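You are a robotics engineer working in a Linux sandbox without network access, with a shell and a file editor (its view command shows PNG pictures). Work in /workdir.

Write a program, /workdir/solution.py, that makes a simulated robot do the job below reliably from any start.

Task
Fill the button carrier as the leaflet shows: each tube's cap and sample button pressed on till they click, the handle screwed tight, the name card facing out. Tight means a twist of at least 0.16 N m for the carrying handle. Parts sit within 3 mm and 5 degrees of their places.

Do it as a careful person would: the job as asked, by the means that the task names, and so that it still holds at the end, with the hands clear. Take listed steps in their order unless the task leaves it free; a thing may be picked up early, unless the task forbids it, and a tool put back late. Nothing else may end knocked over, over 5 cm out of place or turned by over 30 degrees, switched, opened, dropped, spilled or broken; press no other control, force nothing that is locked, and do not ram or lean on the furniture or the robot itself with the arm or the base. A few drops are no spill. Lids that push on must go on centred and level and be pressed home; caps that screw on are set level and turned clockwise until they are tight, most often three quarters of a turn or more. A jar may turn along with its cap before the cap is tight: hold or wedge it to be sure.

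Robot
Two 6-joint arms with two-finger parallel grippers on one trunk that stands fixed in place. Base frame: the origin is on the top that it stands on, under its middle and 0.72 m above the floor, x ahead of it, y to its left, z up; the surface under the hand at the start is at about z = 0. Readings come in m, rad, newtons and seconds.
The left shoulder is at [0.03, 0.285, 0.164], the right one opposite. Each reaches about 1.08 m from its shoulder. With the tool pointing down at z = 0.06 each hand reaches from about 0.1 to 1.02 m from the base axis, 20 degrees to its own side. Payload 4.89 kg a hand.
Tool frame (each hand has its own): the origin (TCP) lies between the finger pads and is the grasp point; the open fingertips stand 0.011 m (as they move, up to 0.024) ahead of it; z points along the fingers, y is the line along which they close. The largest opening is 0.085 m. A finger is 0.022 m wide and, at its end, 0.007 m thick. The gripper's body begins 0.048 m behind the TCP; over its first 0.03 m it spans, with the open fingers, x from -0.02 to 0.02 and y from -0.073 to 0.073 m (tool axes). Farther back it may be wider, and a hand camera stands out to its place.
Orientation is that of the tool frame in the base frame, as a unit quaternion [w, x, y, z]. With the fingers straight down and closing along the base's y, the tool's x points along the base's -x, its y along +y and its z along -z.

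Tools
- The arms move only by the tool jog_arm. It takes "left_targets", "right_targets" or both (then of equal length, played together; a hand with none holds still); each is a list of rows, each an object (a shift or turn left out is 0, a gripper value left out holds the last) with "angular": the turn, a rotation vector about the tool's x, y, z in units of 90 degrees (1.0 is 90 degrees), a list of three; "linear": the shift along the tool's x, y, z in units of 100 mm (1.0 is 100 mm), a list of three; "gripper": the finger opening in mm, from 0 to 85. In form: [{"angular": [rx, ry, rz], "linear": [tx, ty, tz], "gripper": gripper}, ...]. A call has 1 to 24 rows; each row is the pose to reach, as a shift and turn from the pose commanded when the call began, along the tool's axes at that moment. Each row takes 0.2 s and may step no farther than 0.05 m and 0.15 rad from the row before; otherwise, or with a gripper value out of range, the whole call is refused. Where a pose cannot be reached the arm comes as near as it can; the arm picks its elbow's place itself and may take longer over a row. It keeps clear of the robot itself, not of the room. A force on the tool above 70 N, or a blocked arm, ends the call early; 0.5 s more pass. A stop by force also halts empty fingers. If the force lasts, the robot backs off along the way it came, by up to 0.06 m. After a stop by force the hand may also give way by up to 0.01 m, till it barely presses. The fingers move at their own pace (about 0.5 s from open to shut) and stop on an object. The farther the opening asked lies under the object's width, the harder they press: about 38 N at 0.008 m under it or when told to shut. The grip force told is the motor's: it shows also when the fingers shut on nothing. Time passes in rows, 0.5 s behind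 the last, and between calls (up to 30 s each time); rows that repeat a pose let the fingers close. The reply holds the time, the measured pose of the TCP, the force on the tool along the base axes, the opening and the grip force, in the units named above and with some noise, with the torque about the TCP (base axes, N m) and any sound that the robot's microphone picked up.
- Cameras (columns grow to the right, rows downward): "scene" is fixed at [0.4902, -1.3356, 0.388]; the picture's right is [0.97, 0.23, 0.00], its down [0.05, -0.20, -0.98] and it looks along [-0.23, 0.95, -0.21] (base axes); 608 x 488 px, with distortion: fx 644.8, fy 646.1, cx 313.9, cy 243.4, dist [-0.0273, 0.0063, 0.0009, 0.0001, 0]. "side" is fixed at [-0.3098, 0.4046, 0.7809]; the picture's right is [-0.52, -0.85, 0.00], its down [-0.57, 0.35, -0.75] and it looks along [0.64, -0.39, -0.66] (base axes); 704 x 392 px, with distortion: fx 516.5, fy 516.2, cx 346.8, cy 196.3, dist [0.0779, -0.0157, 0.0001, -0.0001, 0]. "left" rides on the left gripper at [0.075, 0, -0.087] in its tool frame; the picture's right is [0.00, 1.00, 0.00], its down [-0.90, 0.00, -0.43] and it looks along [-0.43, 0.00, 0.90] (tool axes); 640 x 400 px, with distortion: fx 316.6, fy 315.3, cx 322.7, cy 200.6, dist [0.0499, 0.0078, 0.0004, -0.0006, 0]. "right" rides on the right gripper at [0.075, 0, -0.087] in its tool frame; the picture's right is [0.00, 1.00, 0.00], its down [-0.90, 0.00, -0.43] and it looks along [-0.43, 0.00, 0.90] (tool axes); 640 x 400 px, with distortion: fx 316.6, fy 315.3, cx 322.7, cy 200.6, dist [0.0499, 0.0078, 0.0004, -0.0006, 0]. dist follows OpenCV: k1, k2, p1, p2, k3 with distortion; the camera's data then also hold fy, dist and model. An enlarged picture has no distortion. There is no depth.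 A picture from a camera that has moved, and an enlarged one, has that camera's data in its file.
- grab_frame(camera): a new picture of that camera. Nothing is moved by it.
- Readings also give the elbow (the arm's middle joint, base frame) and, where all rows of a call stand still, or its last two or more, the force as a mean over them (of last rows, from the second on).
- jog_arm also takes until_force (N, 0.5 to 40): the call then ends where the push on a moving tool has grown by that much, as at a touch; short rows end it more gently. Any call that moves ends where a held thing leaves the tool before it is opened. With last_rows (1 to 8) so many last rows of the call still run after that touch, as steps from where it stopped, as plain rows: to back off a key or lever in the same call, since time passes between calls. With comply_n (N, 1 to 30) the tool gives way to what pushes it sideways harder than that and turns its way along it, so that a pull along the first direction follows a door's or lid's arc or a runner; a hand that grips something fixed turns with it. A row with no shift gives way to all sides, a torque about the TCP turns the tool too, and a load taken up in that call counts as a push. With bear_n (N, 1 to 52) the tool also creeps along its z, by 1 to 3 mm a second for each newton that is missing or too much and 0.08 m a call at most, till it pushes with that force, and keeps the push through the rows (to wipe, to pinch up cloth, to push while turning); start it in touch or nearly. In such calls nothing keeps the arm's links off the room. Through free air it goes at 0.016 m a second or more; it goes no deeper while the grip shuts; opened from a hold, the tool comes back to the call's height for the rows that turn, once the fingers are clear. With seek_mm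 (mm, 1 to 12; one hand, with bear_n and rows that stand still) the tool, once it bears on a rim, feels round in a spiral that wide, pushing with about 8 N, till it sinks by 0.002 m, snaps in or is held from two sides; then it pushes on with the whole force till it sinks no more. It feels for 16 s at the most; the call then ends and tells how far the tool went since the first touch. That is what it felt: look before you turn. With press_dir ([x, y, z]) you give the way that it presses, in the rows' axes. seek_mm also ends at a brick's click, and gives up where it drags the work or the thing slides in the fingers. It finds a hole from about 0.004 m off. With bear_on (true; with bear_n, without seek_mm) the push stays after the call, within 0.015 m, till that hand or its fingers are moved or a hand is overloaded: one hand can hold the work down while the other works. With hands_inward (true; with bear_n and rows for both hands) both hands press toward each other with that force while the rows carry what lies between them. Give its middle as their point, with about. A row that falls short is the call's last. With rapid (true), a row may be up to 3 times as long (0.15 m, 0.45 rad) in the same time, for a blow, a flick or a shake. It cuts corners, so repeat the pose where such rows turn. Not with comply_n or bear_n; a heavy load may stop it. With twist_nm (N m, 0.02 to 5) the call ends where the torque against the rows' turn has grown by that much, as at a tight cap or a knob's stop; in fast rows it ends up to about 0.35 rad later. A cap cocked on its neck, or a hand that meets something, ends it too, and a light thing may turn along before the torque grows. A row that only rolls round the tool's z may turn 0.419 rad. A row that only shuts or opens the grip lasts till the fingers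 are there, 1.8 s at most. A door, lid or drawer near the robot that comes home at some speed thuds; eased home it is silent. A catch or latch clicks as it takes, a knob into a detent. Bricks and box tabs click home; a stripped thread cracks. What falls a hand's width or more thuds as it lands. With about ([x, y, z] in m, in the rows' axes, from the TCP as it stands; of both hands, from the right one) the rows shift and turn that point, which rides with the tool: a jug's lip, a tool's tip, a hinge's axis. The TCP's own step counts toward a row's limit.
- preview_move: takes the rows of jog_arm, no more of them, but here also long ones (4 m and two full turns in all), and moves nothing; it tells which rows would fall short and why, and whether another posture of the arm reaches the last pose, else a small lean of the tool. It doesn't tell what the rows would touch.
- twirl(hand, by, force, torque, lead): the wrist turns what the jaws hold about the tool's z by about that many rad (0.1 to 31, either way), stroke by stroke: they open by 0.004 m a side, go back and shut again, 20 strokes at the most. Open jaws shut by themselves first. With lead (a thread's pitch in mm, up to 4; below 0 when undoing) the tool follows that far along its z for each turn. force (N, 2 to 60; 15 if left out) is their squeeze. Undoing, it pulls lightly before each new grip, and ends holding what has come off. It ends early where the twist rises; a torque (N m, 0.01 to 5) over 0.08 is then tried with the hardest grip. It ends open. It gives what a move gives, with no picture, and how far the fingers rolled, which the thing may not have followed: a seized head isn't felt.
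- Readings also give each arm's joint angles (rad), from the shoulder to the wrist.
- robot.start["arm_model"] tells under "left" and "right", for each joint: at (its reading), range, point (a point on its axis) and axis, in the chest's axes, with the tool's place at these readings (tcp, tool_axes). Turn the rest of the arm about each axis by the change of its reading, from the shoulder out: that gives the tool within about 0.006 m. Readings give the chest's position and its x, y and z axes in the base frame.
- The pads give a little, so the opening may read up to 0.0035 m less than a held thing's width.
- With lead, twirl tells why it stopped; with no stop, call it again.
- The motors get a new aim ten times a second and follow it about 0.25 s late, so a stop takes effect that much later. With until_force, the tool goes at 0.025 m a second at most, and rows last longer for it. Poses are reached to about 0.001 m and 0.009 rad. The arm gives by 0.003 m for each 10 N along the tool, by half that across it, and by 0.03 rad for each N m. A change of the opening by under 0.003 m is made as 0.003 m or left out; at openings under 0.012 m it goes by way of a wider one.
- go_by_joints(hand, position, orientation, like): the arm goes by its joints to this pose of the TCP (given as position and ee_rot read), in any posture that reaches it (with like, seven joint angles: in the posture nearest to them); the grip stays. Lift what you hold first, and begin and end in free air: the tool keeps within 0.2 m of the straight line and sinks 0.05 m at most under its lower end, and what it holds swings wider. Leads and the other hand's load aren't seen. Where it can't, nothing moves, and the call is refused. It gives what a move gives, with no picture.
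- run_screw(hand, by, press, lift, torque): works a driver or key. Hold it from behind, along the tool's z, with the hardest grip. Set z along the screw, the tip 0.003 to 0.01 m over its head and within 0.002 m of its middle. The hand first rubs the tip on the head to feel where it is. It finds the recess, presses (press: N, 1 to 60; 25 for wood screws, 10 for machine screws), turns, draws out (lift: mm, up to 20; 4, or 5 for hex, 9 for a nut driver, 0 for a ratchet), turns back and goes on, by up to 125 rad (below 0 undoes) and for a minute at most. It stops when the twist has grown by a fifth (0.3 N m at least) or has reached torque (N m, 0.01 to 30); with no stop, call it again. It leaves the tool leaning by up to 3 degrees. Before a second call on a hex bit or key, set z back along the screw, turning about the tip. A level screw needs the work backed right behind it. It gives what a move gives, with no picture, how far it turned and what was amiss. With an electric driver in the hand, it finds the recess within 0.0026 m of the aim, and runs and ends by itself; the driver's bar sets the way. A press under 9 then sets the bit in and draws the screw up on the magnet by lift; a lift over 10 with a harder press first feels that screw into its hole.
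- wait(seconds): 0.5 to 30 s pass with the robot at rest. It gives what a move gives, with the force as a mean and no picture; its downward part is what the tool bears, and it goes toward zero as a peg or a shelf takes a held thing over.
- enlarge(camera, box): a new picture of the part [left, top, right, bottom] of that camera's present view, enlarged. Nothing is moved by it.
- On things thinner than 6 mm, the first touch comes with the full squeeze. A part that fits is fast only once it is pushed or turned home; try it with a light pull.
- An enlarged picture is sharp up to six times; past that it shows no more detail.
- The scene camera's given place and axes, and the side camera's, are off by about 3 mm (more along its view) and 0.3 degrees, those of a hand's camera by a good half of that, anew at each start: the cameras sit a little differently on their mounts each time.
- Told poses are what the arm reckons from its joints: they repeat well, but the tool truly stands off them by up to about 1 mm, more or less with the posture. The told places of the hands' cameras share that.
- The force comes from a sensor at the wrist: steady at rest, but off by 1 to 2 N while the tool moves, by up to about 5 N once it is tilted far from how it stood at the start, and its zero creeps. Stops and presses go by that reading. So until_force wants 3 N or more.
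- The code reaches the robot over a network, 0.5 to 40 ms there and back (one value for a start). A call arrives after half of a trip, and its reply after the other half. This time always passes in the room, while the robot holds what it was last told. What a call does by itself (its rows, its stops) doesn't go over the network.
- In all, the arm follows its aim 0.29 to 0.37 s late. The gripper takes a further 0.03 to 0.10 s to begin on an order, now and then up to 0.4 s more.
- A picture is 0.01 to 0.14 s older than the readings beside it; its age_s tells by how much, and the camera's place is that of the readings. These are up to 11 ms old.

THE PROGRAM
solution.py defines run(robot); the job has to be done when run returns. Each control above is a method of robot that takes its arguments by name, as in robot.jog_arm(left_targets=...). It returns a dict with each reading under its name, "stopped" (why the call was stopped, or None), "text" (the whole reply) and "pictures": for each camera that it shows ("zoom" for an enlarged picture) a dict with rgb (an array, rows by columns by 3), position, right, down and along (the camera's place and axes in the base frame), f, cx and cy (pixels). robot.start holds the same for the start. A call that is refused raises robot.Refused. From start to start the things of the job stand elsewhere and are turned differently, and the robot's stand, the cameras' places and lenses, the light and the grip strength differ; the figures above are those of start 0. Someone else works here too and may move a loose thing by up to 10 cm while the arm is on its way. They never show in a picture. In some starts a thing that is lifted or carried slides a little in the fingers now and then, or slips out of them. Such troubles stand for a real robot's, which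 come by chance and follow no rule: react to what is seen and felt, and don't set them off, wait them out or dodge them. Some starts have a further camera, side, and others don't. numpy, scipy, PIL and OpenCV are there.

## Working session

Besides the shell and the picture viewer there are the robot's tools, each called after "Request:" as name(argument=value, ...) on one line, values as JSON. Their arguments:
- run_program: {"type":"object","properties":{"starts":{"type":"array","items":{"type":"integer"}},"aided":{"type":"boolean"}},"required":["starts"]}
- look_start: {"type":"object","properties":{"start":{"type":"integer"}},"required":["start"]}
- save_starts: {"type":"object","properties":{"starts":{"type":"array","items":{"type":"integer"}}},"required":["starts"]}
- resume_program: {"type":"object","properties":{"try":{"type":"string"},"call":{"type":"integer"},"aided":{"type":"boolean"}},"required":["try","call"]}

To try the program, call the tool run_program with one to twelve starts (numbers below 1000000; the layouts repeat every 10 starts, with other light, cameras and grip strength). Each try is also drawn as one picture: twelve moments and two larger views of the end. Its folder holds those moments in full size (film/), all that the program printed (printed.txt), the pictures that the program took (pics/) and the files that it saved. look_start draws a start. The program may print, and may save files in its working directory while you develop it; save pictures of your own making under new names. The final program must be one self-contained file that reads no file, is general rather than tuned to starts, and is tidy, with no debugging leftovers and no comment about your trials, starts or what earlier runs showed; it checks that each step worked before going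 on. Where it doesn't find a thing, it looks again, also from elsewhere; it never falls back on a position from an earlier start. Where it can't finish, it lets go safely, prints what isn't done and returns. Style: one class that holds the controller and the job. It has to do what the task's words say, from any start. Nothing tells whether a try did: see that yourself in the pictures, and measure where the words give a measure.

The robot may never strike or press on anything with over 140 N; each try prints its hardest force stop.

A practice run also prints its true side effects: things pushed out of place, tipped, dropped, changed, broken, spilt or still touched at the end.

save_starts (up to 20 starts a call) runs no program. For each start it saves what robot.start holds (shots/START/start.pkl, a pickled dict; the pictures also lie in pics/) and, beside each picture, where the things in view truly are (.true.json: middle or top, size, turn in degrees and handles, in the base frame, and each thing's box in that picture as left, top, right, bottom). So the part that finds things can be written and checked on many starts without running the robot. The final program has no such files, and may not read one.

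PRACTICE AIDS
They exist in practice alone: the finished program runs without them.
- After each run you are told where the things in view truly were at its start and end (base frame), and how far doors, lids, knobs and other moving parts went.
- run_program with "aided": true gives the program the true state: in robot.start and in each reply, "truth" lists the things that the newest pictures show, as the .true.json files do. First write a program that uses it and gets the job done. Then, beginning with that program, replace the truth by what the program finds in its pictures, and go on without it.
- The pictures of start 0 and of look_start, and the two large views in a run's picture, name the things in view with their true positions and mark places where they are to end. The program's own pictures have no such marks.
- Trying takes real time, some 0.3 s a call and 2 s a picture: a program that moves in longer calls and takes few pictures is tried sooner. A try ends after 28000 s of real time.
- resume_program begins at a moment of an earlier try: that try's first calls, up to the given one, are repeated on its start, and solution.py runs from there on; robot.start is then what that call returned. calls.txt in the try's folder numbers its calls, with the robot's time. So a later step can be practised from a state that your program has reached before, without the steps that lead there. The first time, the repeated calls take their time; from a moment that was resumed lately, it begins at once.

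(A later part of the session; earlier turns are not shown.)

```bash
cd /workdir && cat src/40_parts.py src/50_motion.py
```

```text
# ---------------------------------------------------------------- holding the parts

HOLDER = np.array([-0.083, 0.0, 0.0])
# A part's width, the opening that takes it, the opening that lets it go, how deep under its top it is gripped, how far the
# fingertips reach past that point, the height of its top in the carrier, and that height while its place is looked at.
HOLD = {
    "tube": SimpleNamespace(width=0.029, open=0.045, loose=0.045, depth=0.016, inset=0.016, seated=0.103, hover=0.15),
    "cap": SimpleNamespace(width=0.037, open=0.053, loose=0.053, depth=0.0085, inset=0.0075, seated=0.11, hover=0.175),
    "button": SimpleNamespace(width=0.023, open=0.039, loose=0.039, depth=0.002, inset=0.003, seated=0.1172, hover=0.18),
    "handle": SimpleNamespace(width=0.032, open=0.048, loose=0.048, depth=0.011, inset=0.013, seated=0.17, hover=0.215),
    "card": SimpleNamespace(width=0.002, open=0.013, loose=0.006, depth=0.007, inset=0.006, seated=0.059, hover=0.1)}
LIFT, SQUEEZE = 0.05, 0.007
LEVELS = np.array([-0.026, -0.016, -0.008, 0, 0.01, 0.02, 0.032, 0.046, 0.062, 0.08, 0.1, 0.115, 0.13, 0.17])
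YAWS = [turn(Z, yaw) for yaw in np.radians(np.arange(0, 360, 15))]


def part_solids(kind, top, axes):
    if kind == "card":
        return [solid(top - CARD_HALF[2] * axes[:, 2], CARD_HALF, axes=axes)]
    shape = ROUND[kind]
    pieces = [(shape.radius, 0.024), (0.0075, shape.height)] if kind == "handle" else [(shape.radius, shape.height)]
    return [solid(top - length / 2 * axes[:, 2], (0, 0, length / 2), radius, axes=axes) for radius, length in pieces]


def stand_solids(kind, top, axes):
    """What a part stands in at the start."""
    if kind == "card":
        return [solid(at(top, 0.011), (0.006, 0.046, 0.011), axes=axes),
                solid(at(top + PLATE_AT * axes[:, 1], 0), (*PLATE_HALF, PLATE_TOP), axes=axes)]
    return {"tube": [upright(top, 0.043, 0.018)], "cap": [], "handle": [upright(top, 0.018, 0.035)],
            "button": [upright(top, 0.03, 0.008), upright(top, 0.007, 0.018)]}[kind]


def part_balls(kind):
    """A part as balls (x, y, z, radius) from the middle of its top."""
    ring = [axes[:2, 0] for axes in YAWS[::3]]
    return np.array({
        "tube": [(0, 0, -d, 0.0145) for d in np.linspace(0.012, 0.08, 7)] + [(*(0.0095 * v), -0.09, 0.005) for v in ring],
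        "cap": [(*(0.0135 * v), -d, 0.005) for v in ring for d in (0.005, 0.014)],
        "button": [(*(0.0085 * v), -0.003, 0.003) for v in ring] + [(0, 0, -0.009, 0.004)],
        "handle": [(0, 0, -0.012, 0.017)] + [(0, 0, -d, 0.0075) for d in np.linspace(0.03, 0.134, 10)],
        "card": [(0, y, -d, 0.002) for y in np.linspace(-0.04, 0.04, 8) for d in (0.002, 0.025, 0.048)]}[kind])


def grasps(kind):
    """Ways to hold a part, the best first: a cost, the TCP and the tool's axes from the middle of its top, and the way up."""
    hold, ways = HOLD[kind], []
    if kind == "card":
        # The card is held near an end, so that the gripper's knuckles pass between two caps.
        choices = [(yaw, tilt, (0.034 * end - 0.0008 * tilt * np.sign(yaw)) * Y)
                   for yaw, tilt, end in itertools.product((90, -90), (0, 3, -3, 6, -6, 9, -9, 12, -12), (1, -1))]
        choices = [choice for choice in choices if norm(choice[2]) < 0.04]
    else:
        choices = [(0, tilt, back * np.sign(tilt) * X) for tilt in (0, 12, -12, 24, -24, 36, -36, 45, -45)
                   for back in ((0, 0.005) if kind == "cap" and tilt else (0,))]
    for yaw, tilt, aside in choices:
        axes = pointing_down(*np.radians([yaw, tilt]))
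        raised = 0.005 * abs(axes[2, 0]) * (kind in ("cap", "button"))
        tcp = aside + (raised - hold.depth) * Z - (tip_of(hold.width) - hold.inset) * axes[:, 2]
        cost = abs(tilt) / 30 + (kind != "card") * (0.3 * (tilt < 0) + 80 * norm(aside))
        ways.append(SimpleNamespace(cost=cost, tcp=tcp, axes=axes, up=-axes[:, 2] if kind == "cap" else Z))
    return sorted(ways, key=lambda way: way.cost)


def tool_for(grasp, top, axes):
    """The pose of the tool when a part that is held so has this pose."""
    return top + axes @ grasp.tcp, axes @ grasp.axes


TIGHT = 0.16
COLOURED = ("tube", "cap", "button")
# For setting a part in: from how far over its place it goes slowly, the force that ends its way, and how near it then is.
ENTRY = {"tube": (0.028, 12, 0.012), "cap": (0.018, 6, 0.006), "button": (0.012, 5, 0.0045),
         "handle": (0.02, 6, 0.009), "card": (0.018, 3, 0.006)}
TRIES = np.array([(0, 0, 0), (0, 1, 0), (0, -1, 0), (1, 0, 0), (-1, 0, 0), (1, 1, 0), (-1, -1, 0), (1, -1, 0), (-1, 1, 0)]) * [0.002, 0.0016, 0]
# Where each kind of thing is looked for at first: the middle and the half sizes of an area.
ZONES = {"tube": (np.array([0.3, 0.28, 0]), 0.28), "cap": (np.array([0.17, -0.28, 0]), (0.19, 0.25)),
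         "button": (np.array([0.25, -0.3, 0]), (0.15, 0.28)), "handle": (np.array([0.1, 0.2, 0]), 0.25),
         "card": (np.array([0.1, 0.28, 0]), 0.2), "carrier": (np.array([0.2, 0, 0]), 0.15), "leaflet": (np.array([0.36, -0.33, 0]), 0.2)}
# Where the hands' cameras stand for the first look round, and the tools' tilt there in degrees.
POSTS = {"right": [((0.3, -0.25, 0.48), 18), ((0.2, 0.0, 0.5), 35), ((0.26, -0.36, 0.48), 20)],
         "left": [((0.54, 0.26, 0.45), 50), ((0.33, 0.2, 0.46), 25)]}


# ---------------------------------------------------------------- the controller and the job

class CarrierJob:
    def __init__(self, robot):
        self.robot = robot
        self.state = robot.start
        self.random = np.random.default_rng(0)
        self.things = {}
        self.parts = {(kind, colour): SimpleNamespace(kind=kind, colour=colour, name=f"{colour or ''} {kind}".strip(), top=None,
                                                      axes=np.eye(3), face=-1, not_at=[], doubted=False, placed=False, done=False)
                      for kind in HOLD for colour in (COLOURS if kind in COLOURED else [None])}
        self.carrier = None
        self.layout = None
        self.clicked = False
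        self.wall = 0.58
        self.floor = 0.17
        self.held = {hand: None for hand in HANDS}
        self.barred = {hand: [] for hand in HANDS}
        self.gains = {hand: np.ones(3) for hand in HANDS}
        self.correction = {hand: np.zeros(6) for hand in HANDS}
        self.cameras = {}
        for hand in HANDS:
            view, (tcp, axes) = make_view(robot.start["pictures"][hand]), self.pose(hand)
            view.eye, view.axes = (view.eye - tcp) @ axes, axes.T @ view.axes
            self.cameras[hand] = view

    # -- readings

    def call(self, control, **arguments):
        reply = getattr(self.robot, control)(**arguments)
        if "left_position" in reply:
            self.state = reply
        self.clicked |= any(sound in str(reply.get("heard")) for sound in ("snap", "click"))
        return reply

    def pose(self, hand):
        w, x, y, z = self.state[hand + "_ee_rot"]
        return np.array(self.state[hand + "_position"]), Rotation.from_quat([x, y, z, w]).as_matrix()

    def joints(self, hand):
        return np.delete(self.state[hand + "_joint angles"], 2)

    def width(self, hand):
        return self.state[hand + "_grip_width"]

    def force(self, hand):
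        return np.array(self.state[hand + "_ft_force"])

    # -- keeping clear

    def obstacles(self, ignore=()):
        return [s for name, solids in self.things.items() if name not in ignore for s in solids]

    def shoulder_room(self, hand, swings):
        """The least room that the shoulder has on its way from here to each of these angles."""
        now = self.joints(hand)[0]
        steps = now + np.arange(-120, 121) * 0.04
        centres, radii = link_balls(forward(hand, np.c_[steps, np.zeros((len(steps), 5))])[2][1:2], 0.02)
        room = (distance_to(centres, self.obstacles(["leaflet"])) - radii).min(1) - 0.002
        room = np.where(room >= room[120] - 0.001, np.maximum(room, 0.001), room)
        return np.interp(swings, steps, np.r_[np.minimum.accumulate(room[120::-1])[:0:-1], np.minimum.accumulate(room[120:])])

    def spare(self, hand, q, width=None, loaded=True, ignore=(), others=None):
        """For rows of joint angles: the room left beyond the least that has to be kept.

        There is a row of results for each posture of the other arm in others, if that is given.
        """
        q = np.atleast_2d(q)
        postures = [self.joints(OTHER[hand])] if others is None else others
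        result = np.full((len(postures), len(q)), -1.0)
        good = joints_allowed(np.nan_to_num(q, nan=9))
        if good.any():
            tcp, axes, links = forward(hand, q[good])
            load = self.held[hand].balls if loaded and self.held[hand] else np.empty((0, 4))
            balls = np.vstack([load, gripper_balls(self.width(hand) if width is None else width)])
            tool = tcp[:, None] + balls[:, :3] @ axes.transpose(0, 2, 1)
            arm, arm_radii = link_balls(links[2:])
            wrist, wrist_radii = link_balls(links[5:])
            body, radii = np.concatenate([tool, arm], 1), np.r_[balls[:, 3], arm_radii + 0.002]
            front, front_radii = np.concatenate([tool, wrist], 1), np.r_[balls[:, 3], wrist_radii]
            gaps = [distance_to(body, self.obstacles(ignore)) - radii - 0.002,
                    distance_to(body, POST) - radii - 0.006 * (np.arange(len(radii)) >= len(load)),
                    distance_to(front, FEET) - front_radii,
                    self.wall - body[..., 1] - radii - 0.012,
                    4 * (front[..., 2] - front_radii - self.floor),
                    link_distance(tool, links[4]) - balls[:, 3] - 0.03]
            gaps += [link_distance(front, link) - front_radii - keep for link, keep in zip(links, (0.03, 0.038, 0.037))]
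            own = np.min([g.min(1) for g in gaps], 0)
            for row, posture in zip(result, postures):
                row[good] = np.minimum(own, (distance_to(body, arm_solids(OTHER[hand], posture)) - radii).min(1) - 0.026)
            result[:, good] = np.where(self.shoulder_room(hand, q[good, 0]) > 0, result[:, good], -1)
        return result[0] if others is None else result

    def route(self, hand, goal, keep):
        """Joint angles from here to goal with clear straight stretches between them, or None."""
        ends = np.array([self.joints(hand), goal])
        at_ends = self.spare(hand, ends)
        if at_ends[1] < 0:
            return None

        def clear(a, b):
            q = np.linspace(a, b, int(np.abs(b - a) @ LEVER / 0.015) + 2)
            away = np.abs(q[:, None] - ends) @ LEVER
            return np.all(self.spare(hand, q) >= np.minimum(keep, (at_ends - 0.001 + 0.05 * away).min(1)))

        if clear(*ends):
            return ends
        tcp, axes, _ = forward(hand, ends)
        outward = unit((tcp - FOOT * MIRROR[hand]) * [1, 1, 0])
        near = np.vstack([inverse(hand, tcp + up * Z + out * outward - back * axes[:, :, 2], axes)
                          for up in (0.0, 0.05, 0.1, 0.2) for out, back in ((0, 0), (0.05, 0), (0.12, 0), (0, 0.06))])
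        loose = self.random.uniform([ends[:, 0].min() - 0.5, -0.8, 0.6, 0, 0, 0], [ends[:, 0].max() + 0.5, 0.6, 2.3, 0, 0, 0], (300, 6))
        mix = ends[0] + self.random.random((len(loose), 1)) * (ends[1] - ends[0])
        loose[:, 3] = loose[:, 1] + loose[:, 2] - (mix[:, 1] + mix[:, 2] - mix[:, 3])
        loose[:, 4:] = mix[:, 4:]
        near, loose = near[self.spare(hand, near) > keep / 2], loose[self.spare(hand, loose) > keep + 0.01]
        nodes = np.vstack([ends, near, loose[:40]])
        cost = norm((nodes[:, None] - nodes) * LEVER, axis=-1) + 0.05
        checked = set()
        for _ in range(200):
            length, before = dijkstra(cost, indices=0, return_predecessors=True)
            if not np.isfinite(length[1]):
                return None
            path = [1]
            while path[0] != 0:
                path.insert(0, before[path[0]])
            for a, b in zip(path, path[1:]):
                if (a, b) not in checked and not clear(nodes[a], nodes[b]):
                    cost[a, b] = cost[b, a] = 0
                    break
                checked.add((a, b))
            else:
                return nodes[path]
        return None

    def low_way(self, hand, goal, up):
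        """Poses that lift the held part just clear and bring it to goal low over bare table, where a fall does least harm."""
        now, (tcp, tool), load, cell = self.joints(hand), self.pose(hand), self.held[hand].balls, 0.012
        rises = tcp + np.arange(0.006, LIFT, 0.002)[:, None] * up
        start, end = rises[np.argmax(self.spare(hand, inverse(hand, rises, tool)) > 0.004)], forward(hand, goal)[0][0]
        length, ahead = norm((end - start)[:2]), unit((end - start) * [1, 1, 0] + 1e-6 * X)
        angle = np.abs(goal - now).sum() + 1e-6
        count = int(max(length / cell, angle / 0.25)) + 1
        steps = np.arange(-7, count + 8)
        share = np.clip(steps / count, 0, 1)
        heights = np.sort(np.r_[start[2] + LEVELS, end[2]])
        points = (at(start, 0) + (share * length + (steps - share * count) * cell)[:, None, None, None] * ahead
                  + cell * np.arange(-10, 11)[:, None, None] * np.cross(Z, ahead) + heights[:, None] * Z)
        axes = forward(hand, now + share[:, None] * (goal - now))[1]
        room = np.array([self.spare(hand, inverse(hand, layer.reshape(-1, 3), a)).reshape(layer.shape[:2]) for layer, a in zip(points, axes)])
        first, last = (7, 10, np.searchsorted(heights, start[2])), (7 + count, 10, np.searchsorted(heights, end[2]))
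        keep = np.minimum(0.005, np.min([max(room[c], 0) - 0.001 + 0.1 * norm(points - points[c], axis=-1) for c in (first, last)], 0))
        fall = points[..., 2] + (load[:, :3] @ axes[:, 2].T - load[:, 3:]).min(0)[:, None, None]
        crowd = np.exp(-distance_to(points[:, :, :1] * [1, 1, 0], self.obstacles() + POST + FEET) / 0.03)
        risk = 1 + 50 * fall * (1 + 2 * crowd) + 1500 * np.maximum(0.015 - room, 0)
        cells = cheapest_way(points, np.where((room > keep) & (fall > 0.004), risk, np.inf), first, last)
        if cells is None:
            return None
        turned = np.r_[0, np.cumsum(Rotation.from_matrix(axes[1:] @ axes[:-1].transpose(0, 2, 1)).magnitude() + 1e-9)]
        rows = paced(np.vstack([np.r_[tcp, 0], np.c_[points[cells], turned[cells[0]]]]))
        axes = forward(hand, now + np.interp(rows[:, 3], turned, share)[:, None] * (goal - now))[1]
        return list(zip(rows[:, :3], axes))

    def parking(self, hand):
        """Where this arm is and where else it can wait."""
        return np.vstack([self.joints(hand), PARKED[self.spare(hand, PARKED, others=[PARKED[1]])[0] > 0.015]])

    # -- moving

    def jog(self, hand, poses, opening=None, **options):
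        """One jog through poses given in the base frame; False if it is stopped or falls short."""
        tcp, axes = self.pose(hand)
        rows = [{"linear": (10 * (p - tcp) @ axes).tolist(),
                 "angular": (Rotation.from_matrix(axes.T @ r).as_rotvec() * 2 / np.pi).tolist()} for p, r in poses]
        if opening is not None:
            rows = [dict(row, gripper=1000 * opening) for row in rows]
        reply = self.call("jog_arm", **{hand + "_targets": rows}, **options)
        if "out of reach" in reply["text"] and norm(self.pose(hand)[0] - poses[-1][0]) > 0.002:
            self.barred[hand].append(self.joints(hand))
            return False
        return not reply["stopped"]

    def follow(self, hand, poses, opening=None, **options):
        return all(self.jog(hand, poses[first:first + 22], opening, **options) for first in range(0, len(poses), 22))

    def slide(self, hand, goal, goal_axes=None, step=0.025, **options):
        """A straight move of the tool."""
        tcp, axes = self.pose(hand)
        spin = np.zeros(3) if goal_axes is None else Rotation.from_matrix(goal_axes @ axes.T).as_rotvec()
        count = int(1.5 * max(norm(goal - tcp) / step, norm(spin) / 0.12)) + 1
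        poses = [(tcp + t * (goal - tcp), turn(spin, t) @ axes) for t in eased(count)]
        return self.follow(hand, poses + poses[-1:], **options)

    def set_fingers(self, hand, opening):
        self.call("jog_arm", **{hand + "_targets": [{"gripper": 1000 * opening}] * 2})
        return self.width(hand)

    def travel(self, hand, path, opening=None):
        """Moves along a route."""
        rows = []
        for a, b in zip(path, path[1:]):
            tcp, axes, _ = forward(hand, np.linspace(a, b, 21))
            spin = Rotation.from_matrix(axes[1:] @ axes[:-1].transpose(0, 2, 1)).magnitude()
            count = int(30 * max(norm(np.diff(tcp, axis=0), axis=1).max() / 0.042, spin.max() / 0.125)) + 1
            rows += [a + t * (b - a) for t in eased(count)] + [b]
        tcp, axes, _ = forward(hand, np.array(rows))
        return self.follow(hand, list(zip(tcp, axes)), opening) and norm(self.pose(hand)[0] - tcp[-1]) < 0.01

    def go(self, hand, goal):
        for keep in (0.015, 0.004):
            path = self.route(hand, goal, keep)
            if path is not None:
                return self.travel(hand, path)
        return False

    def make_way(self, hand, q, **model):
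        """Moves the other arm aside, if need be, so that this one has room in all these postures."""
        other = OTHER[hand]
        places = self.parking(other)
        room = np.minimum(self.spare(hand, q, others=places, **model).min(1), 0.05)
        gap = [(distance_to(link_balls(forward(hand, q)[2][4:])[0], arm_solids(other, place))).min() for place in places]
        merit = room + 0.1 * np.minimum(gap, 0.22) - 0.002 * np.abs(places - places[0]) @ LEVER
        for i in np.argsort(-merit):
            if room[i] < 0:
                break
            if i == 0 or self.go(other, places[i]):
                return True
        return False

    # -- looking

    def snap(self, hand, box=None):
        if box is None:
            picture = self.call("grab_frame", camera=hand)["pictures"][hand]
        else:
            picture = self.call("enlarge", camera=hand, box=box)["pictures"]["zoom"]
        return corrected(make_view(picture, self.gains[hand]), self.correction[hand])

    def snap_at(self, hand, point, radius):
        """An enlarged picture of what lies within radius of the point."""
        tcp, axes = self.pose(hand)
        camera, point = self.cameras[hand], (point - tcp) @ axes
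        size = np.array(camera.rgb.shape[1::-1])
        depth = (point - camera.eye) @ camera.axes[:, 2]
        half = size / size[1] * np.clip(camera.lens[0, 0] * radius / depth, size[1] / 10, size[1] / 2)
        middle = np.clip(project(camera, point), half, size - half)
        return self.snap(hand, [int(round(v)) for v in np.r_[middle - half, middle + half]])

    def look_at(self, hand, target, distance, facing=-Z, spread=0.03, ignore=()):
        """Brings the hand's camera to where nothing hides the target; False if there is no such place."""
        axes = np.array([pointing_down(yaw, tilt) for yaw in np.radians(np.arange(0, 360, 15))
                         for tilt in np.radians(np.arange(-25, 60, 10))])
        sight = axes @ SIGHT
        eyes = target - distance * sight
        q = inverse(hand, eyes - axes @ CAMERA_AT, axes)
        spare = self.spare(hand, q)
        cost = 2 * norm(sight - facing, axis=1) + 0.5 * norm((q - self.joints(hand)) * LEVER, axis=1) + 10 * np.maximum(0.04 - spare, 0)
        corners = target + spread * np.array([X, -X, Y, -Y])
        lines = eyes[:, None, None] + np.linspace(0.05, 0.9, 20)[:, None, None] * (corners - eyes[:, None, None])
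        cost += 1.5 * (distance_to(lines, self.obstacles(ignore)).min(1) <= 0).mean(1)
        tried = 0
        for i in sorted(np.flatnonzero(spare > 0.012), key=lambda i: cost[i]):
            blinds = arm_solids(hand, q[i])[:7] + arm_solids(OTHER[hand], self.joints(OTHER[hand])) + POST
            if distance_to(lines[i], blinds).min() > 0.001:
                if self.go(hand, q[i]):
                    return True
                tried += 1
                if tried == 3:
                    break
        return False

    def stand_at(self, hand, eye, yaw, tilt):
        """Brings the hand's camera to this place; the angles are the tool's, in degrees."""
        axes = pointing_down(*np.radians([yaw, tilt]))
        q = inverse(hand, eye - axes @ CAMERA_AT, axes)[0]
        return self.spare(hand, q)[0] > 0.005 and self.go(hand, q)

    def calibrate(self, hand, shots):
        """Finds how the camera sits on its mount from pictures of the open fingers, given with the tool's poses."""
        def scene(shift):
            return [(corrected(view, np.r_[shift, 0, 0, 0]), finger_outline(*pose, 0.085)) for view, pose in shots]

        shift, share = fit_outlines(scene, np.zeros(3), black_edge, (0.005, 0.002, 0.0015))
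        if share > 0.5:
            self.correction[hand][:3] += shift
        return share > 0.5
```

```bash
cd /workdir && cat src/60_job.py; cat devlog.py; cat x.py
```

```text
    # -- what is where

    def note(self, part, top, axes=np.eye(3)):
        part.top, part.axes = top, axes
        self.things[part.name] = part_solids(part.kind, top, axes)

    def note_carrier(self, place):
        self.carrier = place
        self.things["carrier"] = [solid(at(place, CARRIER_TOP / 2), np.r_[CARRIER_HALF, CARRIER_TOP / 2], axes=turn(Z, place[2]))]
        for part in self.parts.values():
            if part.placed:
                self.note(part, self.seat(part), turn(Z, place[2]))

    def seat(self, part):
        """Where the top of a part belongs."""
        offset = HOLES[self.layout.index(part.colour)] if part.colour else HOLDER * (part.kind == "card")
        return at(self.carrier, HOLD[part.kind].seated) + turn(Z, self.carrier[2]) @ offset

    def detect(self, part, view, near, half):
        """The pose in which the view shows a part that is still to be fitted, within half of near; or None."""
        if part.kind == "card":
            return find_card(view, near, half)
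        tops = find_round(view, part.kind, part.colour, at(near, ROUND[part.kind].top), half)
        wrong = part.not_at + [p.top for p in self.parts.values() if p.kind != part.kind and p.top is not None]
        tops = [top for top in tops if all(norm((top - other)[:2]) > 0.015 for other in wrong)]
        if part.kind == "tube":
            index = list(COLOURS).index(part.colour)
            votes = [label_votes(view, top) for top in tops]
            tops = [top for top, vote in zip(tops, votes) if vote[index] > max(0.35, np.delete(vote, index).max())]
        return (tops[0], np.eye(3)) if tops else None

    def take_in(self, view, parts):
        """Notes those of the parts that the view shows, and gives the others."""
        missing = []
        for part in parts:
            near, half = ZONES[part.kind] if part.top is None else (part.top, 0.13)
            pose = self.detect(part, view, near, half)
            if pose is None:
                missing.append(part)
            else:
                self.note(part, *pose)
                self.things[part.name + "'s stand"] = stand_solids(part.kind, *pose)
        return missing

    def views_of(self, target, distance=0.38, hands=None):
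        """Pictures of a place from one side after another."""
        hands = hands or sorted(HANDS, key=lambda hand: norm(self.pose(hand)[0] - target))
        for facing, hand in itertools.product((-Z - 0.2 * X, -Z + 0.4 * Y, -Z - 0.4 * Y, -Z - 0.6 * X), hands):
            if self.look_at(hand, target, distance, unit(facing)):
                yield self.snap(hand)

    def search(self, part):
        """Looks for a part round where it was last seen, and notes where its fellows are as well."""
        fellows = [p for p in self.parts.values() if p.kind == part.kind and not p.placed and p.top is not None and p is not part]
        for view in self.views_of(at(ZONES[part.kind][0] if part.top is None else part.top, 0.03)):
            self.take_in(view, fellows)
            if not self.take_in(view, [part]):
                return
        raise RuntimeError(f"the {part.name} is not to be seen")

    def search_carrier(self, first=()):
        near = ZONES["carrier"][0] if self.carrier is None else at(self.carrier, 0)
        for view in itertools.chain(first, self.views_of(near)):
            place = find_carrier(view, near, 0.15)
            if place is not None:
                return self.note_carrier(place)
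        raise RuntimeError("the carrier is not to be seen")

    def tour(self, hand, posts):
        """Pictures from several posts, which also serve to calibrate the camera."""
        shots = [(self.snap(hand), self.pose(hand)) for eye, tilt in posts if self.stand_at(hand, np.array(eye), 0, tilt)]
        if not shots or not self.calibrate(hand, shots):
            raise RuntimeError(f"the {hand} camera doesn't show the fingers where they should be")
        self.gains[hand] = white_balance([view for view, _ in shots])
        for view, _ in shots:
            view.rgb *= self.gains[hand]
        return [corrected(view, self.correction[hand]) for view, _ in shots]

    def read_leaflet(self, views):
        for view in itertools.chain(views, self.views_of(ZONES["leaflet"][0], 0.48)):
            found = find_leaflet(view)
            if found is None:
                continue
            foot, axes = found
            sheet = solid(foot + LEAFLET_HALF[0] * axes[:, 0], LEAFLET_HALF, rounding=0.003, axes=axes)
            behind = solid(at(foot + 2 * LEAFLET_HALF[0] * axes[:, 0], 0.13), (0.015, LEAFLET_HALF[1], 0.13), axes=axes @ turn(Y, np.pi / 2 - LEAFLET_LEAN))
            self.things["leaflet"] = [sheet, behind]
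            self.layout = read_plan(view, foot + axes @ PLAN_AT, axes)
            if self.layout is None and self.look_at("right", foot + axes @ PLAN_AT, 0.4):
                self.layout = read_plan(self.snap_at("right", foot + axes @ PLAN_AT, 0.07), foot + axes @ PLAN_AT, axes)
            if self.layout:
                return
        raise RuntimeError("the leaflet can't be read")

    def survey(self):
        """Finds everything from well above it."""
        self.things["leaflet"] = [solid((0.52, -0.35, 0.12), (0.18, 0.35, 0.15))]
        self.slide("right", at(self.pose("right")[0], 0.36))
        views = self.tour("right", POSTS["right"])
        for kind in ("button", "cap", "handle", "card"):
            missing = [part for part in self.parts.values() if part.kind == kind]
            for view in views:
                missing = self.take_in(view, missing)
        self.read_leaflet(views[::-1])
        self.search_carrier(views)
        if self.parts["handle", None].top is None:
            self.search(self.parts["handle", None])
        views = self.tour("left", POSTS["left"])
        self.wall = max(self.wall, *map(find_wall, views))
        missing = [part for part in self.parts.values() if part.top is None]
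        for view in views:
            missing = self.take_in(view, missing)
        for part in missing:
            if part.top is None and part.kind != "card":
                self.search(part)
        self.floor = 0.0

    # -- picking up and carrying

    def goals(self, part):
        """The poses in which a part may be set in its place."""
        turns = [turn(Z, self.carrier[2] + np.pi * (part.face > 0))] if part.kind == "card" else YAWS
        return [(self.seat(part), axes) for axes in turns]

    def options(self, hand, grasp, poses, rises, width, ignore, least=0.0):
        """For each pose of a part: the arm's joint angles with the tool raised so, and what its lack of room costs."""
        tcp, axes = map(np.array, zip(*(tool_for(grasp, *pose) for pose in poses)))
        q = np.array([inverse(hand, tcp + rise, axes) for rise in rises])
        places = self.parking(OTHER[hand])
        room = self.spare(hand, q.reshape(-1, 6), width, False, ignore, places).reshape(len(places), len(rises), -1).min(1).max(0)
        usable = (room > least) & (np.abs(q[0] - q[-1]).max(1) < 1)
        for posture in self.barred[hand]:
            usable &= (np.abs(q - posture) @ LEVER).min(0) > 0.06
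        return q, np.where(usable, 60 * np.maximum(0.012 - room, 0), np.inf)

    def place_options(self, hand, grasp, part):
        hold = HOLD[part.kind]
        poses = self.goals(part)
        rises = np.linspace(0 * Z, (hold.hover - hold.seated) * Z, 4)
        below = [p.name for p in self.parts.values() if p.colour == part.colour and part.colour]
        q, cost = self.options(hand, grasp, poses, rises, hold.loose, [part.name] + below, -0.002 * (part.kind == "card"))
        return poses, q, cost

    def plan(self, part):
        """Chooses the hand and the grasp that have the most room at both ends of the way."""
        starts = [(part.top, part.axes @ axes) for axes in (YAWS[:1] if part.kind == "card" else YAWS)]
        best = SimpleNamespace(cost=np.inf)
        for grasp, hand in itertools.product(grasps(part.kind), HANDS):
            if best.cost < grasp.cost + 0.4 and hand == HANDS[0]:
                break
            ups = np.array([axes @ grasp.up for _, axes in starts])
            pick, pick_cost = self.options(hand, grasp, starts, np.linspace(0 * ups, LIFT * ups, 4), HOLD[part.kind].open, [part.name])
            if np.isfinite(pick_cost).any():
                _, place, place_cost = self.place_options(hand, grasp, part)
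                ways = 0.3 * np.abs(pick[-1][:, None] - place[-1]) @ LEVER + 0.15 * (np.abs(pick[-1] - self.joints(hand)) @ LEVER)[:, None]
                cost = np.nan_to_num(grasp.cost + pick_cost[:, None] + place_cost + ways, nan=np.inf, posinf=np.inf)
                i, k = np.unravel_index(cost.argmin(), cost.shape)
                if cost[i, k] < best.cost:
                    best = SimpleNamespace(cost=cost[i, k], hand=hand, grasp=grasp, axes=starts[i][1], postures=np.vstack([place[-1, k], pick[:, i]]))
        if best.cost == np.inf:
            raise RuntimeError(f"no hand has room for the {part.name}")
        return best

    def spot(self, hand, part, half):
        """The exact pose of a part that is near the hand and within half of where it was noted; or None."""
        view = self.snap_at(hand, part.top, 0.025 + half + 0.03 * (part.kind == "card"))
        if part.kind == "card":
            # From here the card shows only edge on, so its earlier measure stands unless it has moved.
            pose = fit_card(view, part.top, part.axes)
            return (part.top, part.axes) if pose and norm(pose[0] - part.top) < 0.004 else pose
        pose = self.detect(part, view, part.top, half)
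        top = pose and fit_round(view, part.kind, pose[0])
        return None if top is None else (top, part.axes)

    def approach(self, part):
        """Brings a hand over a part, wherever that is by then."""
        for _ in range(5):
            plan = self.plan(part)
            hand, opening = plan.hand, HOLD[part.kind].open
            if abs(self.width(hand) - opening) > 0.003:
                self.set_fingers(hand, opening)
            if not (self.make_way(hand, plan.postures, ignore=[part.name]) and self.go(hand, plan.postures[-1])):
                raise RuntimeError(f"the way to the {part.name} is not clear")
            expected, pose = part.top, self.spot(hand, part, 0.025)
            if pose is None:
                self.search(part)
                if norm(part.top - expected) < 0.006:
                    part.not_at.append(part.top) if part.doubted else None
                    part.doubted = True
                continue
            self.note(part, *pose)
            if norm(part.top - expected) < 0.008:
                return plan
        raise RuntimeError(f"the {part.name} can't be made out")

    def pick(self, part):
        plan = self.approach(part)
        hand, hold = plan.hand, HOLD[part.kind]
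        part_axes = part.axes if part.kind == "card" else plan.axes
        tcp, axes = tool_for(plan.grasp, part.top, part_axes)
        up, clear = part_axes @ plan.grasp.up, hold.depth + hold.inset + 0.01
        if not (self.slide(hand, tcp + clear * up, axes) and self.slide(hand, tcp, axes, step=0.008, until_force=6)):
            self.slide(hand, tcp + LIFT * up)
            raise RuntimeError(f"something is in the way of the fingers at the {part.name}")
        self.set_fingers(hand, max(hold.width - SQUEEZE, 0))
        tcp, axes = self.pose(hand)
        top = part.top - axes[:, 1] * ((part.top - tcp) @ axes[:, 1])
        self.take_hold(hand, part, top, part_axes)
        del self.things[part.name]
        self.check_grip(hand)
        way = self.low_way(hand, plan.postures[0], up)
        if way is None:
            self.slide(hand, tcp + LIFT * up, step=0.012)
        else:
            self.follow(hand, way + way[-1:])
        self.check_grip(hand)
        return hand

    def take_hold(self, hand, part, top, part_axes):
        """Notes that the hand holds a part, which is in this pose now."""
        tcp, axes = self.pose(hand)
        balls = part_balls(part.kind)
        balls[:, :3] = (top + balls[:, :3] @ part_axes.T - tcp) @ axes
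        self.held[hand] = SimpleNamespace(part=part, tcp=(tcp - top) @ part_axes, axes=part_axes.T @ axes, balls=balls)

    def held_pose(self, hand):
        tcp, axes = self.pose(hand)
        part_axes = axes @ self.held[hand].axes.T
        return tcp - part_axes @ self.held[hand].tcp, part_axes

    def check_grip(self, hand):
        part = self.held[hand].part
        if not -min(0.004, HOLD[part.kind].width / 2) < self.width(hand) - HOLD[part.kind].width < 0.002:
            self.held[hand] = None
            raise RuntimeError(f"the {part.name} is not in the fingers")

    def check_hold(self, hand):
        """Makes sure that the part is still in the fingers, and sees how it sits there."""
        part, (top, axes) = self.held[hand].part, self.held_pose(hand)
        self.check_grip(hand)
        view = self.snap_at(hand, top, 0.06 if part.kind == "card" else 0.03)
        seen = None if part.kind == "card" else fit_round(view, part.kind, top, axes)
        if seen is not None:
            self.take_hold(hand, part, seen, axes)

    def carry(self, hand):
        """Brings the held part over its place, and gives the pose in which it is to be set there."""
        part = self.held[hand].part
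        for _ in range(4):
            poses, q, cost = self.place_options(hand, self.held[hand], part)
            best = np.nan_to_num(cost + 3 * np.abs(q[-1] - self.joints(hand)) @ LEVER, nan=np.inf, posinf=np.inf).argmin()
            if cost[best] == np.inf or not self.make_way(hand, q[-1:, best]):
                raise RuntimeError(f"there is no room to set the {part.name} in its place")
            arrived = np.abs(q[-1, best] - self.joints(hand)) @ LEVER < 0.01 or self.go(hand, q[-1, best])
            self.check_hold(hand)
            if not arrived:
                continue
            planned, yaw = self.seat(part), self.carrier[2]
            seat = self.sight_seat(hand, part)
            if seat is None:
                self.search_carrier([self.snap(hand)])
            elif norm(seat - planned) < 0.008:
                top, axes = poses[best]
                return top + seat - planned, turn(Z, self.carrier[2] - yaw) @ axes
        raise RuntimeError(f"the {part.name} doesn't get to its place")

    def sight_seat(self, hand, part):
        """Measures from close by where the top of a part has to go; None if that place isn't there."""
        seat = self.seat(part)
        if part.kind in ("cap", "button"):
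            below = {"cap": "tube", "button": "cap"}[part.kind]
            top = at(seat, HOLD[below].seated)
            top = fit_round(self.snap_at(hand, top, 0.035), below, top)
            return None if top is None else at(top, seat[2])
        place = fit_carrier(self.snap(hand), self.carrier)
        if place is None:
            return None
        if part.kind == "card" and norm((place - self.carrier) * [1, 1, 0.1]) < 0.004:
< truncated lines 280-327 >
...elf.options(hand, grasp, [(point, axes) for axes in YAWS], (0 * Z, rise * Z), width, ignore)
        best = np.nan_to_num(cost + np.abs(q[-1] - self.joints(hand)) @ LEVER, nan=np.inf, posinf=np.inf).argmin()
        if cost[best] == np.inf or not (self.make_way(hand, q[-1:, best]) and self.go(hand, q[-1, best])):
            raise RuntimeError("the hand has no room over the carrier")
        return YAWS[best] @ DOWN

    def press_home(self, hand, part):
        """Presses a cap or a button with the shut fingertips, harder and harder till it clicks."""
        tip = tip_of(0.0)
        axes = self.upright_over(hand, self.seat(part) + tip * Z, 0.04, self.width(hand), [p.name for p in self.parts.values() if p.colour == part.colour])
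        tcp = at(self.see_seated(hand, part, 0.001), HOLD[part.kind].seated + tip)
        self.set_fingers(hand, 0.0)
        self.slide(hand, tcp + 0.012 * Z, axes, until_force=5)
        self.slide(hand, tcp - 0.004 * Z, axes, step=0.003, until_force=5)
        level = self.state["stopped"] and self.pose(hand)[0][2] < tcp[2] + 0.004
        for force in (15, 28, 40, 52):
            if level and not self.clicked:
                self.jog(hand, [self.pose(hand)] * 4, bear_n=force)
        self.slide(hand, tcp + 0.035 * Z, axes)
        if not self.clicked:
            raise RuntimeError(f"the {part.name} doesn't click")

    def screw_tight(self, hand, part):
        """Runs the handle down its stud, then turns on till the twist is there."""
        grasp = grasps("handle")[0]
        axes = self.upright_over(hand, self.seat(part) + grasp.tcp, 0.055, 0.048, [part.name])
        top = self.see_seated(hand, part, 0.005)
        self.slide(hand, top + grasp.tcp + 0.03 * Z, axes)
        if not self.slide(hand, top + grasp.tcp, axes, step=0.008, until_force=6):
            raise RuntimeError("something is in the way of the fingers at the handle")
        for _ in range(5):
            if self.call("twirl", hand=hand, by=12, force=15, torque=0.07, lead=1.25)["stopped"]:
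                break
        twist = 0
        for _ in range(3):
            self.call("twirl", hand=hand, by=0.7, force=30, torque=1.5 * TIGHT, lead=1.25)
            twist = self.try_twist(hand)
            if twist > 1.1 * TIGHT:
                break
        self.slide(hand, self.pose(hand)[0] + 0.06 * Z, step=0.015)
        if twist < TIGHT:
            raise RuntimeError(f"the handle takes a twist of only {twist:.2f} N m")

    def try_twist(self, hand):
        """Turns the knob on in small steps, and gives the twist that it then bears."""
        idle, twists = self.state[hand + "_torque"][2], []
        self.set_fingers(hand, 0.0)
        while len(twists) < 12 and (len(twists) < 2 or min(twists[-2:]) < 1.3 * TIGHT):
            self.call("jog_arm", **{hand + "_targets": [{"angular": [0, 0, 0.01]}] * 2})
            twists.append(self.state[hand + "_torque"][2] - idle)
        self.set_fingers(hand, HOLD["handle"].loose)
        return np.mean(twists[-2:])

    # -- the job

    def view_card(self, hand, top, axes, sides):
        """Looks at the card's face from the first of these sides that the hand can; gives its pose and its printed side."""
        middle = top - 0.02 * Z
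        for side, aside in itertools.product(sides, (0, 0.5, -0.5)):
            if self.look_at(hand, middle, 0.25, unit(aside * axes[:, 1] - 0.6 * side * axes[:, 0] - Z)):
                view = self.snap_at(hand, middle, 0.065)
                pose, slant = fit_card(view, top, axes), unit(view.eye - middle) @ axes[:, 0]
                if pose is not None and abs(slant) > 0.25:
                    return pose, np.sign(slant) * (1 if shows_print(view, *pose) else -1)
        raise RuntimeError("the card can't be made out")

    def inspect_card(self, part):
        self.search(part)
        plan = self.plan(part)
        self.make_way(plan.hand, plan.postures, ignore=[part.name])
        pose, part.face = self.view_card(plan.hand, part.top, part.axes, (1, -1))
        self.note(part, *pose)

    def see_card(self, hand, part):
        """Checks that the card stands in its holder with its name facing out."""
        seat, axes = self.seat(part), turn(Z, self.carrier[2])
        (top, seen), face = self.view_card(hand, seat, axes, [-1])
        if face > 0 or norm(top - seat) > 0.004 or abs(seen[:, 1] @ axes[:, 0]) > 0.07:
            raise RuntimeError("the card doesn't stand right in its holder")

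    def put(self, part):
        """Brings a part into its place and lets go of it there."""
        hand = next((hand for hand in HANDS if self.held[hand]), None)
        if hand is None:
            if part.kind == "card":
                self.inspect_card(part)
            hand = self.pick(part)
        top, axes = self.carry(hand)
        self.clicked = False
        self.set_in(hand, top, axes)
        self.release(hand)
        part.placed = True
        return hand

    def fit(self, part):
        """Does one part's step, again if it goes wrong."""
        hand = None
        for attempt in range(5):
            try:
                if attempt and not part.placed and not any(self.held.values()):
                    self.search(part)
                if not part.placed:
                    hand = self.put(part)
                if part.kind == "tube":
                    self.see_seated(hand, part)
                elif part.kind == "handle":
                    self.screw_tight(hand, part)
                elif part.kind == "card":
                    self.see_card(hand, part)
                else:
                    self.press_home(hand, part)
                self.note_carrier(self.carrier)
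                part.done = True
                return
            except RuntimeError as trouble:
                self.trouble = trouble
        raise self.trouble

    def steps(self):
        return [self.parts[kind, colour] for kind in HOLD for colour in (self.layout if kind in COLOURED else [None])]

    def do(self):
        try:
            if self.layout is None:
                self.survey()
            for part in self.steps():
                if not part.done:
                    self.fit(part)
        except (RuntimeError, self.robot.Refused) as trouble:
            print("Stopped:", trouble)
            print("Not done:", ", ".join(part.name for part in self.parts.values() if not part.done))
        for hand in HANDS:
            if self.pose(hand)[0][2] < 0.25:
                self.go(hand, PARKED[1])


def run(robot):
    CarrierJob(robot).do()


# ======== development only
import pickle, os, glob, time, functools
def fmt(x):
    if isinstance(x,np.ndarray): return '('+' '.join(f'{v*1e3:.1f}' if x.size==3 and np.abs(x).max()<0.8 else f'{v:.2f}' for v in x.ravel())+')' if x.size<9 else 'R'
    if isinstance(x,(float,np.floating)): return f'{x:.4g}'
    if isinstance(x,(tuple,list)): return '['+' '.join(fmt(v) for v in x)+']'
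    if isinstance(x,SimpleNamespace): return getattr(x,'name','ns')
    return str(x)
TN={'tube':'%s button tube','cap':'%s cap','button':'%s sample button'}
class Dev(CarrierJob):
    ncalls=0; npics=0; LOG=None
    def __init__(s,robot):
        P=robot.start.setdefault('pictures',{})
        for h in HANDS:
            if h not in P: P[h]=robot.grab_frame(camera=h)['pictures'][h]
        super().__init__(robot); s.tr={t['name']:t for t in robot.start.get('truth',[])}; s.saved=[]
        Dev.LOG=open('log.txt','w')
    def log(s,*a,loud=False):
        line=f"[{s.state['time']:.0f}|{s.ncalls}] "+' '.join(fmt(x) for x in a); print(line,file=Dev.LOG,flush=True)
        if loud: print(line[:170])
    def call(s,control,**k):
        r=super().call(control,**k); s.ncalls+=1
        if r.get('pictures') and control in('grab_frame','enlarge'): 
            s.fresh={t['name']:t for t in r.get('truth',[])}
            cur=getattr(s,'now','') or ''; cur={'card':'name card'}.get(cur,cur.replace(' tube',' button tube').replace('button','sample button') if cur.endswith('button') else cur.replace(' tube',' button tube'))
            for n,t in s.fresh.items():
                o=s.tr.get(n)
                if o and n!=cur and not getattr(s,'was',None)==n and (norm(np.subtract(o['centre'],t['centre']))>0.003 or abs(o.get('tilt',0)-t.get('tilt',0))>4):
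                    s.log('    MOVED',n,np.array(o['centre']),np.array(t['centre']),t.get('tilt'),loud=True)
                s.tr[n]=t
            if cur not in s.fresh: s.tr.pop(cur,None)
        st=r.get('stopped')
        if r.get('heard'): s.log('    heard',r['heard'],loud='snap' not in str(r['heard']))
        if st and 'as much as was asked' not in st and 'twist at' not in st: s.log('    STOP',control,st[:150],loud=True)
        if control=='twirl': s.log('    twirl',k['by'],r.get('fingers rolled'),st,s.pose(k['hand'])[0])
        return r
    def jog(s,hand,poses,opening=None,**o):
        r=super().jog(hand,poses,opening,**o); d=s.pose(hand)[0]-poses[-1][0]
        if 'out of reach' in s.state['text']:
            s.log('    SHORT',hand,d,s.joints(hand),s.joints(OTHER[hand]),loud=True); s.log([l for l in s.state['text'].split('\n') if 'reach' in l])
        return r
    def set_fingers(s,h,o):
        r=super().set_fingers(h,o); s.log('    fingers',o*1e3,r*1e3,s.state[h+'_finger_force']); return r
    def snap(s,hand,box=None):
        v=super().snap(hand,box); s.last_view=v
        s.saved.append(dict(n=s.ncalls,hand=hand,box=box,eye=v.eye,axes=v.axes,lens=v.lens,dist=v.dist,gains=s.gains[hand],pose=s.pose(hand),width=s.width(hand),
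            held=s.held[hand] and (s.held[hand].part.name,*s.held_pose(hand)),carrier=s.carrier,truth=s.fresh,why=__import__('sys')._getframe(2 if box else 1).f_code.co_name,now=getattr(s,'now',None),
            jpg=cv2.imencode('.png',np.uint8(np.clip(v.rgb,0,1)*255))[1] if False else None))
        return v
    def truth(s,p):
        t=s.fresh.get('name card' if p.kind=='card' else TN.get(p.kind,'%s')%p.colour)
        return t
    def off(s,p,top,axes):
        t=s.truth(p)
        if not t: return 'no truth'
        h={'tube':0.0475,'cap':0.0093,'button':0.0063,'card':0.025}[p.kind]
        return ['truth-exp',np.array(t['centre'])-(top-h*axes[:,2]),'tilt',t.get('tilt'),'yaw',t.get('yaw')]
    def plan(s,p):
        t=time.time(); r=super().plan(p); s.log('  plan',r.hand,'cost',r.cost,'tilt',round(float(np.degrees(np.arcsin(r.grasp.axes[2,0])))),r.grasp.tcp,round(time.time()-t,1)); return r
    def spot(s,h,p,half):
        r=super().spot(h,p,half); s.log('  spot',r and r[0]-p.top,(fit_card.last[1:] if p.kind=='card' else getattr(fit_round,'last',[0])[1:]),r and s.off(p,*r),loud=r is None); return r
    def check_hold(s,h):
        p=s.held[h].part; a=s.held_pose(h)
        super().check_hold(h); b=s.held_pose(h); d=(b[0]-a[0])@s.pose(h)[1]; o=s.off(p,*a)
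        s.log('  hold',s.width(h),s.state[h+'_finger_force'],'moved',d,'dr',fit_round.last[0][2]*1e3,fit_round.last[1:],o,loud=norm(d)>0.002 or (o!='no truth' and norm(o[1])>0.003))
    def sight_seat(s,h,p):
        a=s.seat(p); r=super().sight_seat(h,p); s.log('  seat',r,None if r is None else r-a,fit_round.last[1:] if p.kind in('cap','button') else fit_carrier.last,loud=r is None); return r
    def lower(s,h,top,axes,start,force):
        r=super().lower(h,top,axes,start,force); s.log('  lower',r*1e3,(s.held_pose(h)[0]-top),s.force(h),bool(s.state['stopped']),loud=r>ENTRY[s.held[h].part.kind][2]); return r
    def see_seated(s,h,p,over=0.0):
        r=super().see_seated(h,p,over); s.log('  seated',r-s.seat(p),fit_round.last[1:],s.off(p,r,np.eye(3))); return r
    def view_card(s,h,top,axes,sides):
        r=super().view_card(h,top,axes,sides); s.log('  card',r[0][0]-top,r[1],shows_print.last,fit_card.last[1],s.off(s.parts['card',None],*r[0]),loud=True); return r
    def try_twist(s,h):
        r=super().try_twist(h); s.log('  twist',r,loud=True); return r
    def search(s,p):
        s.log('  search',p,p.top,loud=True); super().search(p); s.log('  found',p.top,loud=True)
    def search_carrier(s,first=()):
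        super().search_carrier(first); s.log('  carrier',s.carrier)
    def survey(s):
        tr=dict(s.tr); super().survey(); s.log('survey',s.layout,s.wall,s.correction['left'][:3],s.correction['right'][:3])
        for p in s.parts.values():
            t=s.tr.get('name card' if p.kind=='card' else TN.get(p.kind,'%s')%p.colour); e=None if not t or p.top is None else norm((p.top-t['centre'])[:2])
            s.log('  ',p,p.top,e and e*1e3,loud=p.top is None or bool(e and e>0.006))
    def fit(s,p):
        s.now=p.name; s.log('FIT',p)
        pickle.dump({k:v for k,v in vars(s).items() if k not in('robot','state','saved','last_view','cameras')},open(f'ck_{p.name.replace(" ","_")}_{s.ncalls}.pkl','wb'))
        super().fit(p)
        if p.name==STOP_AFTER: raise RuntimeError('enough')
    def __setattr__(s,k,v):
        if k=='trouble': s.log('  TROUBLE',v,loud=True)
        object.__setattr__(s,k,v)
def run(robot):
    j=Dev(robot)
    if RESUME:
        vars(j).update(pickle.load(open(glob.glob(f'/workdir/runs/{RESUME[0]}*/**/ck_{RESUME[1]}_*.pkl',recursive=True)[0],'rb')))
    try: j.do(); j.log('END',[p.name for p in j.parts.values() if not p.done],loud=True); extra(j)
    finally: pickle.dump(j.saved,open('views.pkl','wb'))
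def extra(j):
    p=j.parts['card',None]; j.call('enlarge',camera='scene',box=[200,150,440,340]); j.log('card',j.truth(p),j.carrier and j.seat(p) if False else '')
RESUME=None
STOP_AFTER=None
def _fit(s,p):
    s.now=p.name; s.log('FIT',p)
    if p.colour in s.skip: p.done=True; return
    try:
        hand=s.put(p)
        if p.kind=='tube': s.see_seated(hand,p)
        elif p.kind=='handle': s.screw_tight(hand,p)
        elif p.kind=='card': s.see_card(hand,p)
        else: s.press_home(hand,p)
        s.note_carrier(s.carrier); p.done=True
    except RuntimeError as e:
        s.log('TROUBLE',e,s.lost,loud=True); s.skip.append(p.colour or 'x'); p.done=True
        hand,at_=s.lost[:2]; s.held={h:None for h in HANDS}
        s.log('  width',s.width(hand),s.state[hand+'_finger_force']); s.snap(hand); t=s.truth(p); s.log('  truth',t and (np.array(t['centre']),t['tilt']),loud=True)
        s.slide(hand,s.pose(hand)[0]+0.08*Z); s.set_fingers(hand,0.085)
        if s.look_at(hand,at(at_,0.02),0.4): s.snap(hand)
        t=s.truth(p); c=np.array(t['centre']) if t else at(at_,0.02); s.log('  truth',t and (c,t['tilt']),loud=True)
        if c[2]>0:
            s.things[p.name]=[solid(c,rounding={'tube':0.05,'cap':0.02,'button':0.012}.get(p.kind,0.07))]
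            for yaw in (0,2.1,4.2):
                if s.look_at(hand,c,0.26,unit(0.65*turn(Z,yaw)@X-Z),0.015,[p.name]): s.snap_at(hand,c,0.09 if p.kind in('tube','handle','card') else 0.04)
Dev.fit=_fit; Dev.skip=[]; Dev.lost=None
_cg=Dev.check_grip
def _check(s,h):
    top,ax=s.held_pose(h); s.lost=(h,top,s.width(h)); _cg(s,h)
Dev.check_grip=_check
```

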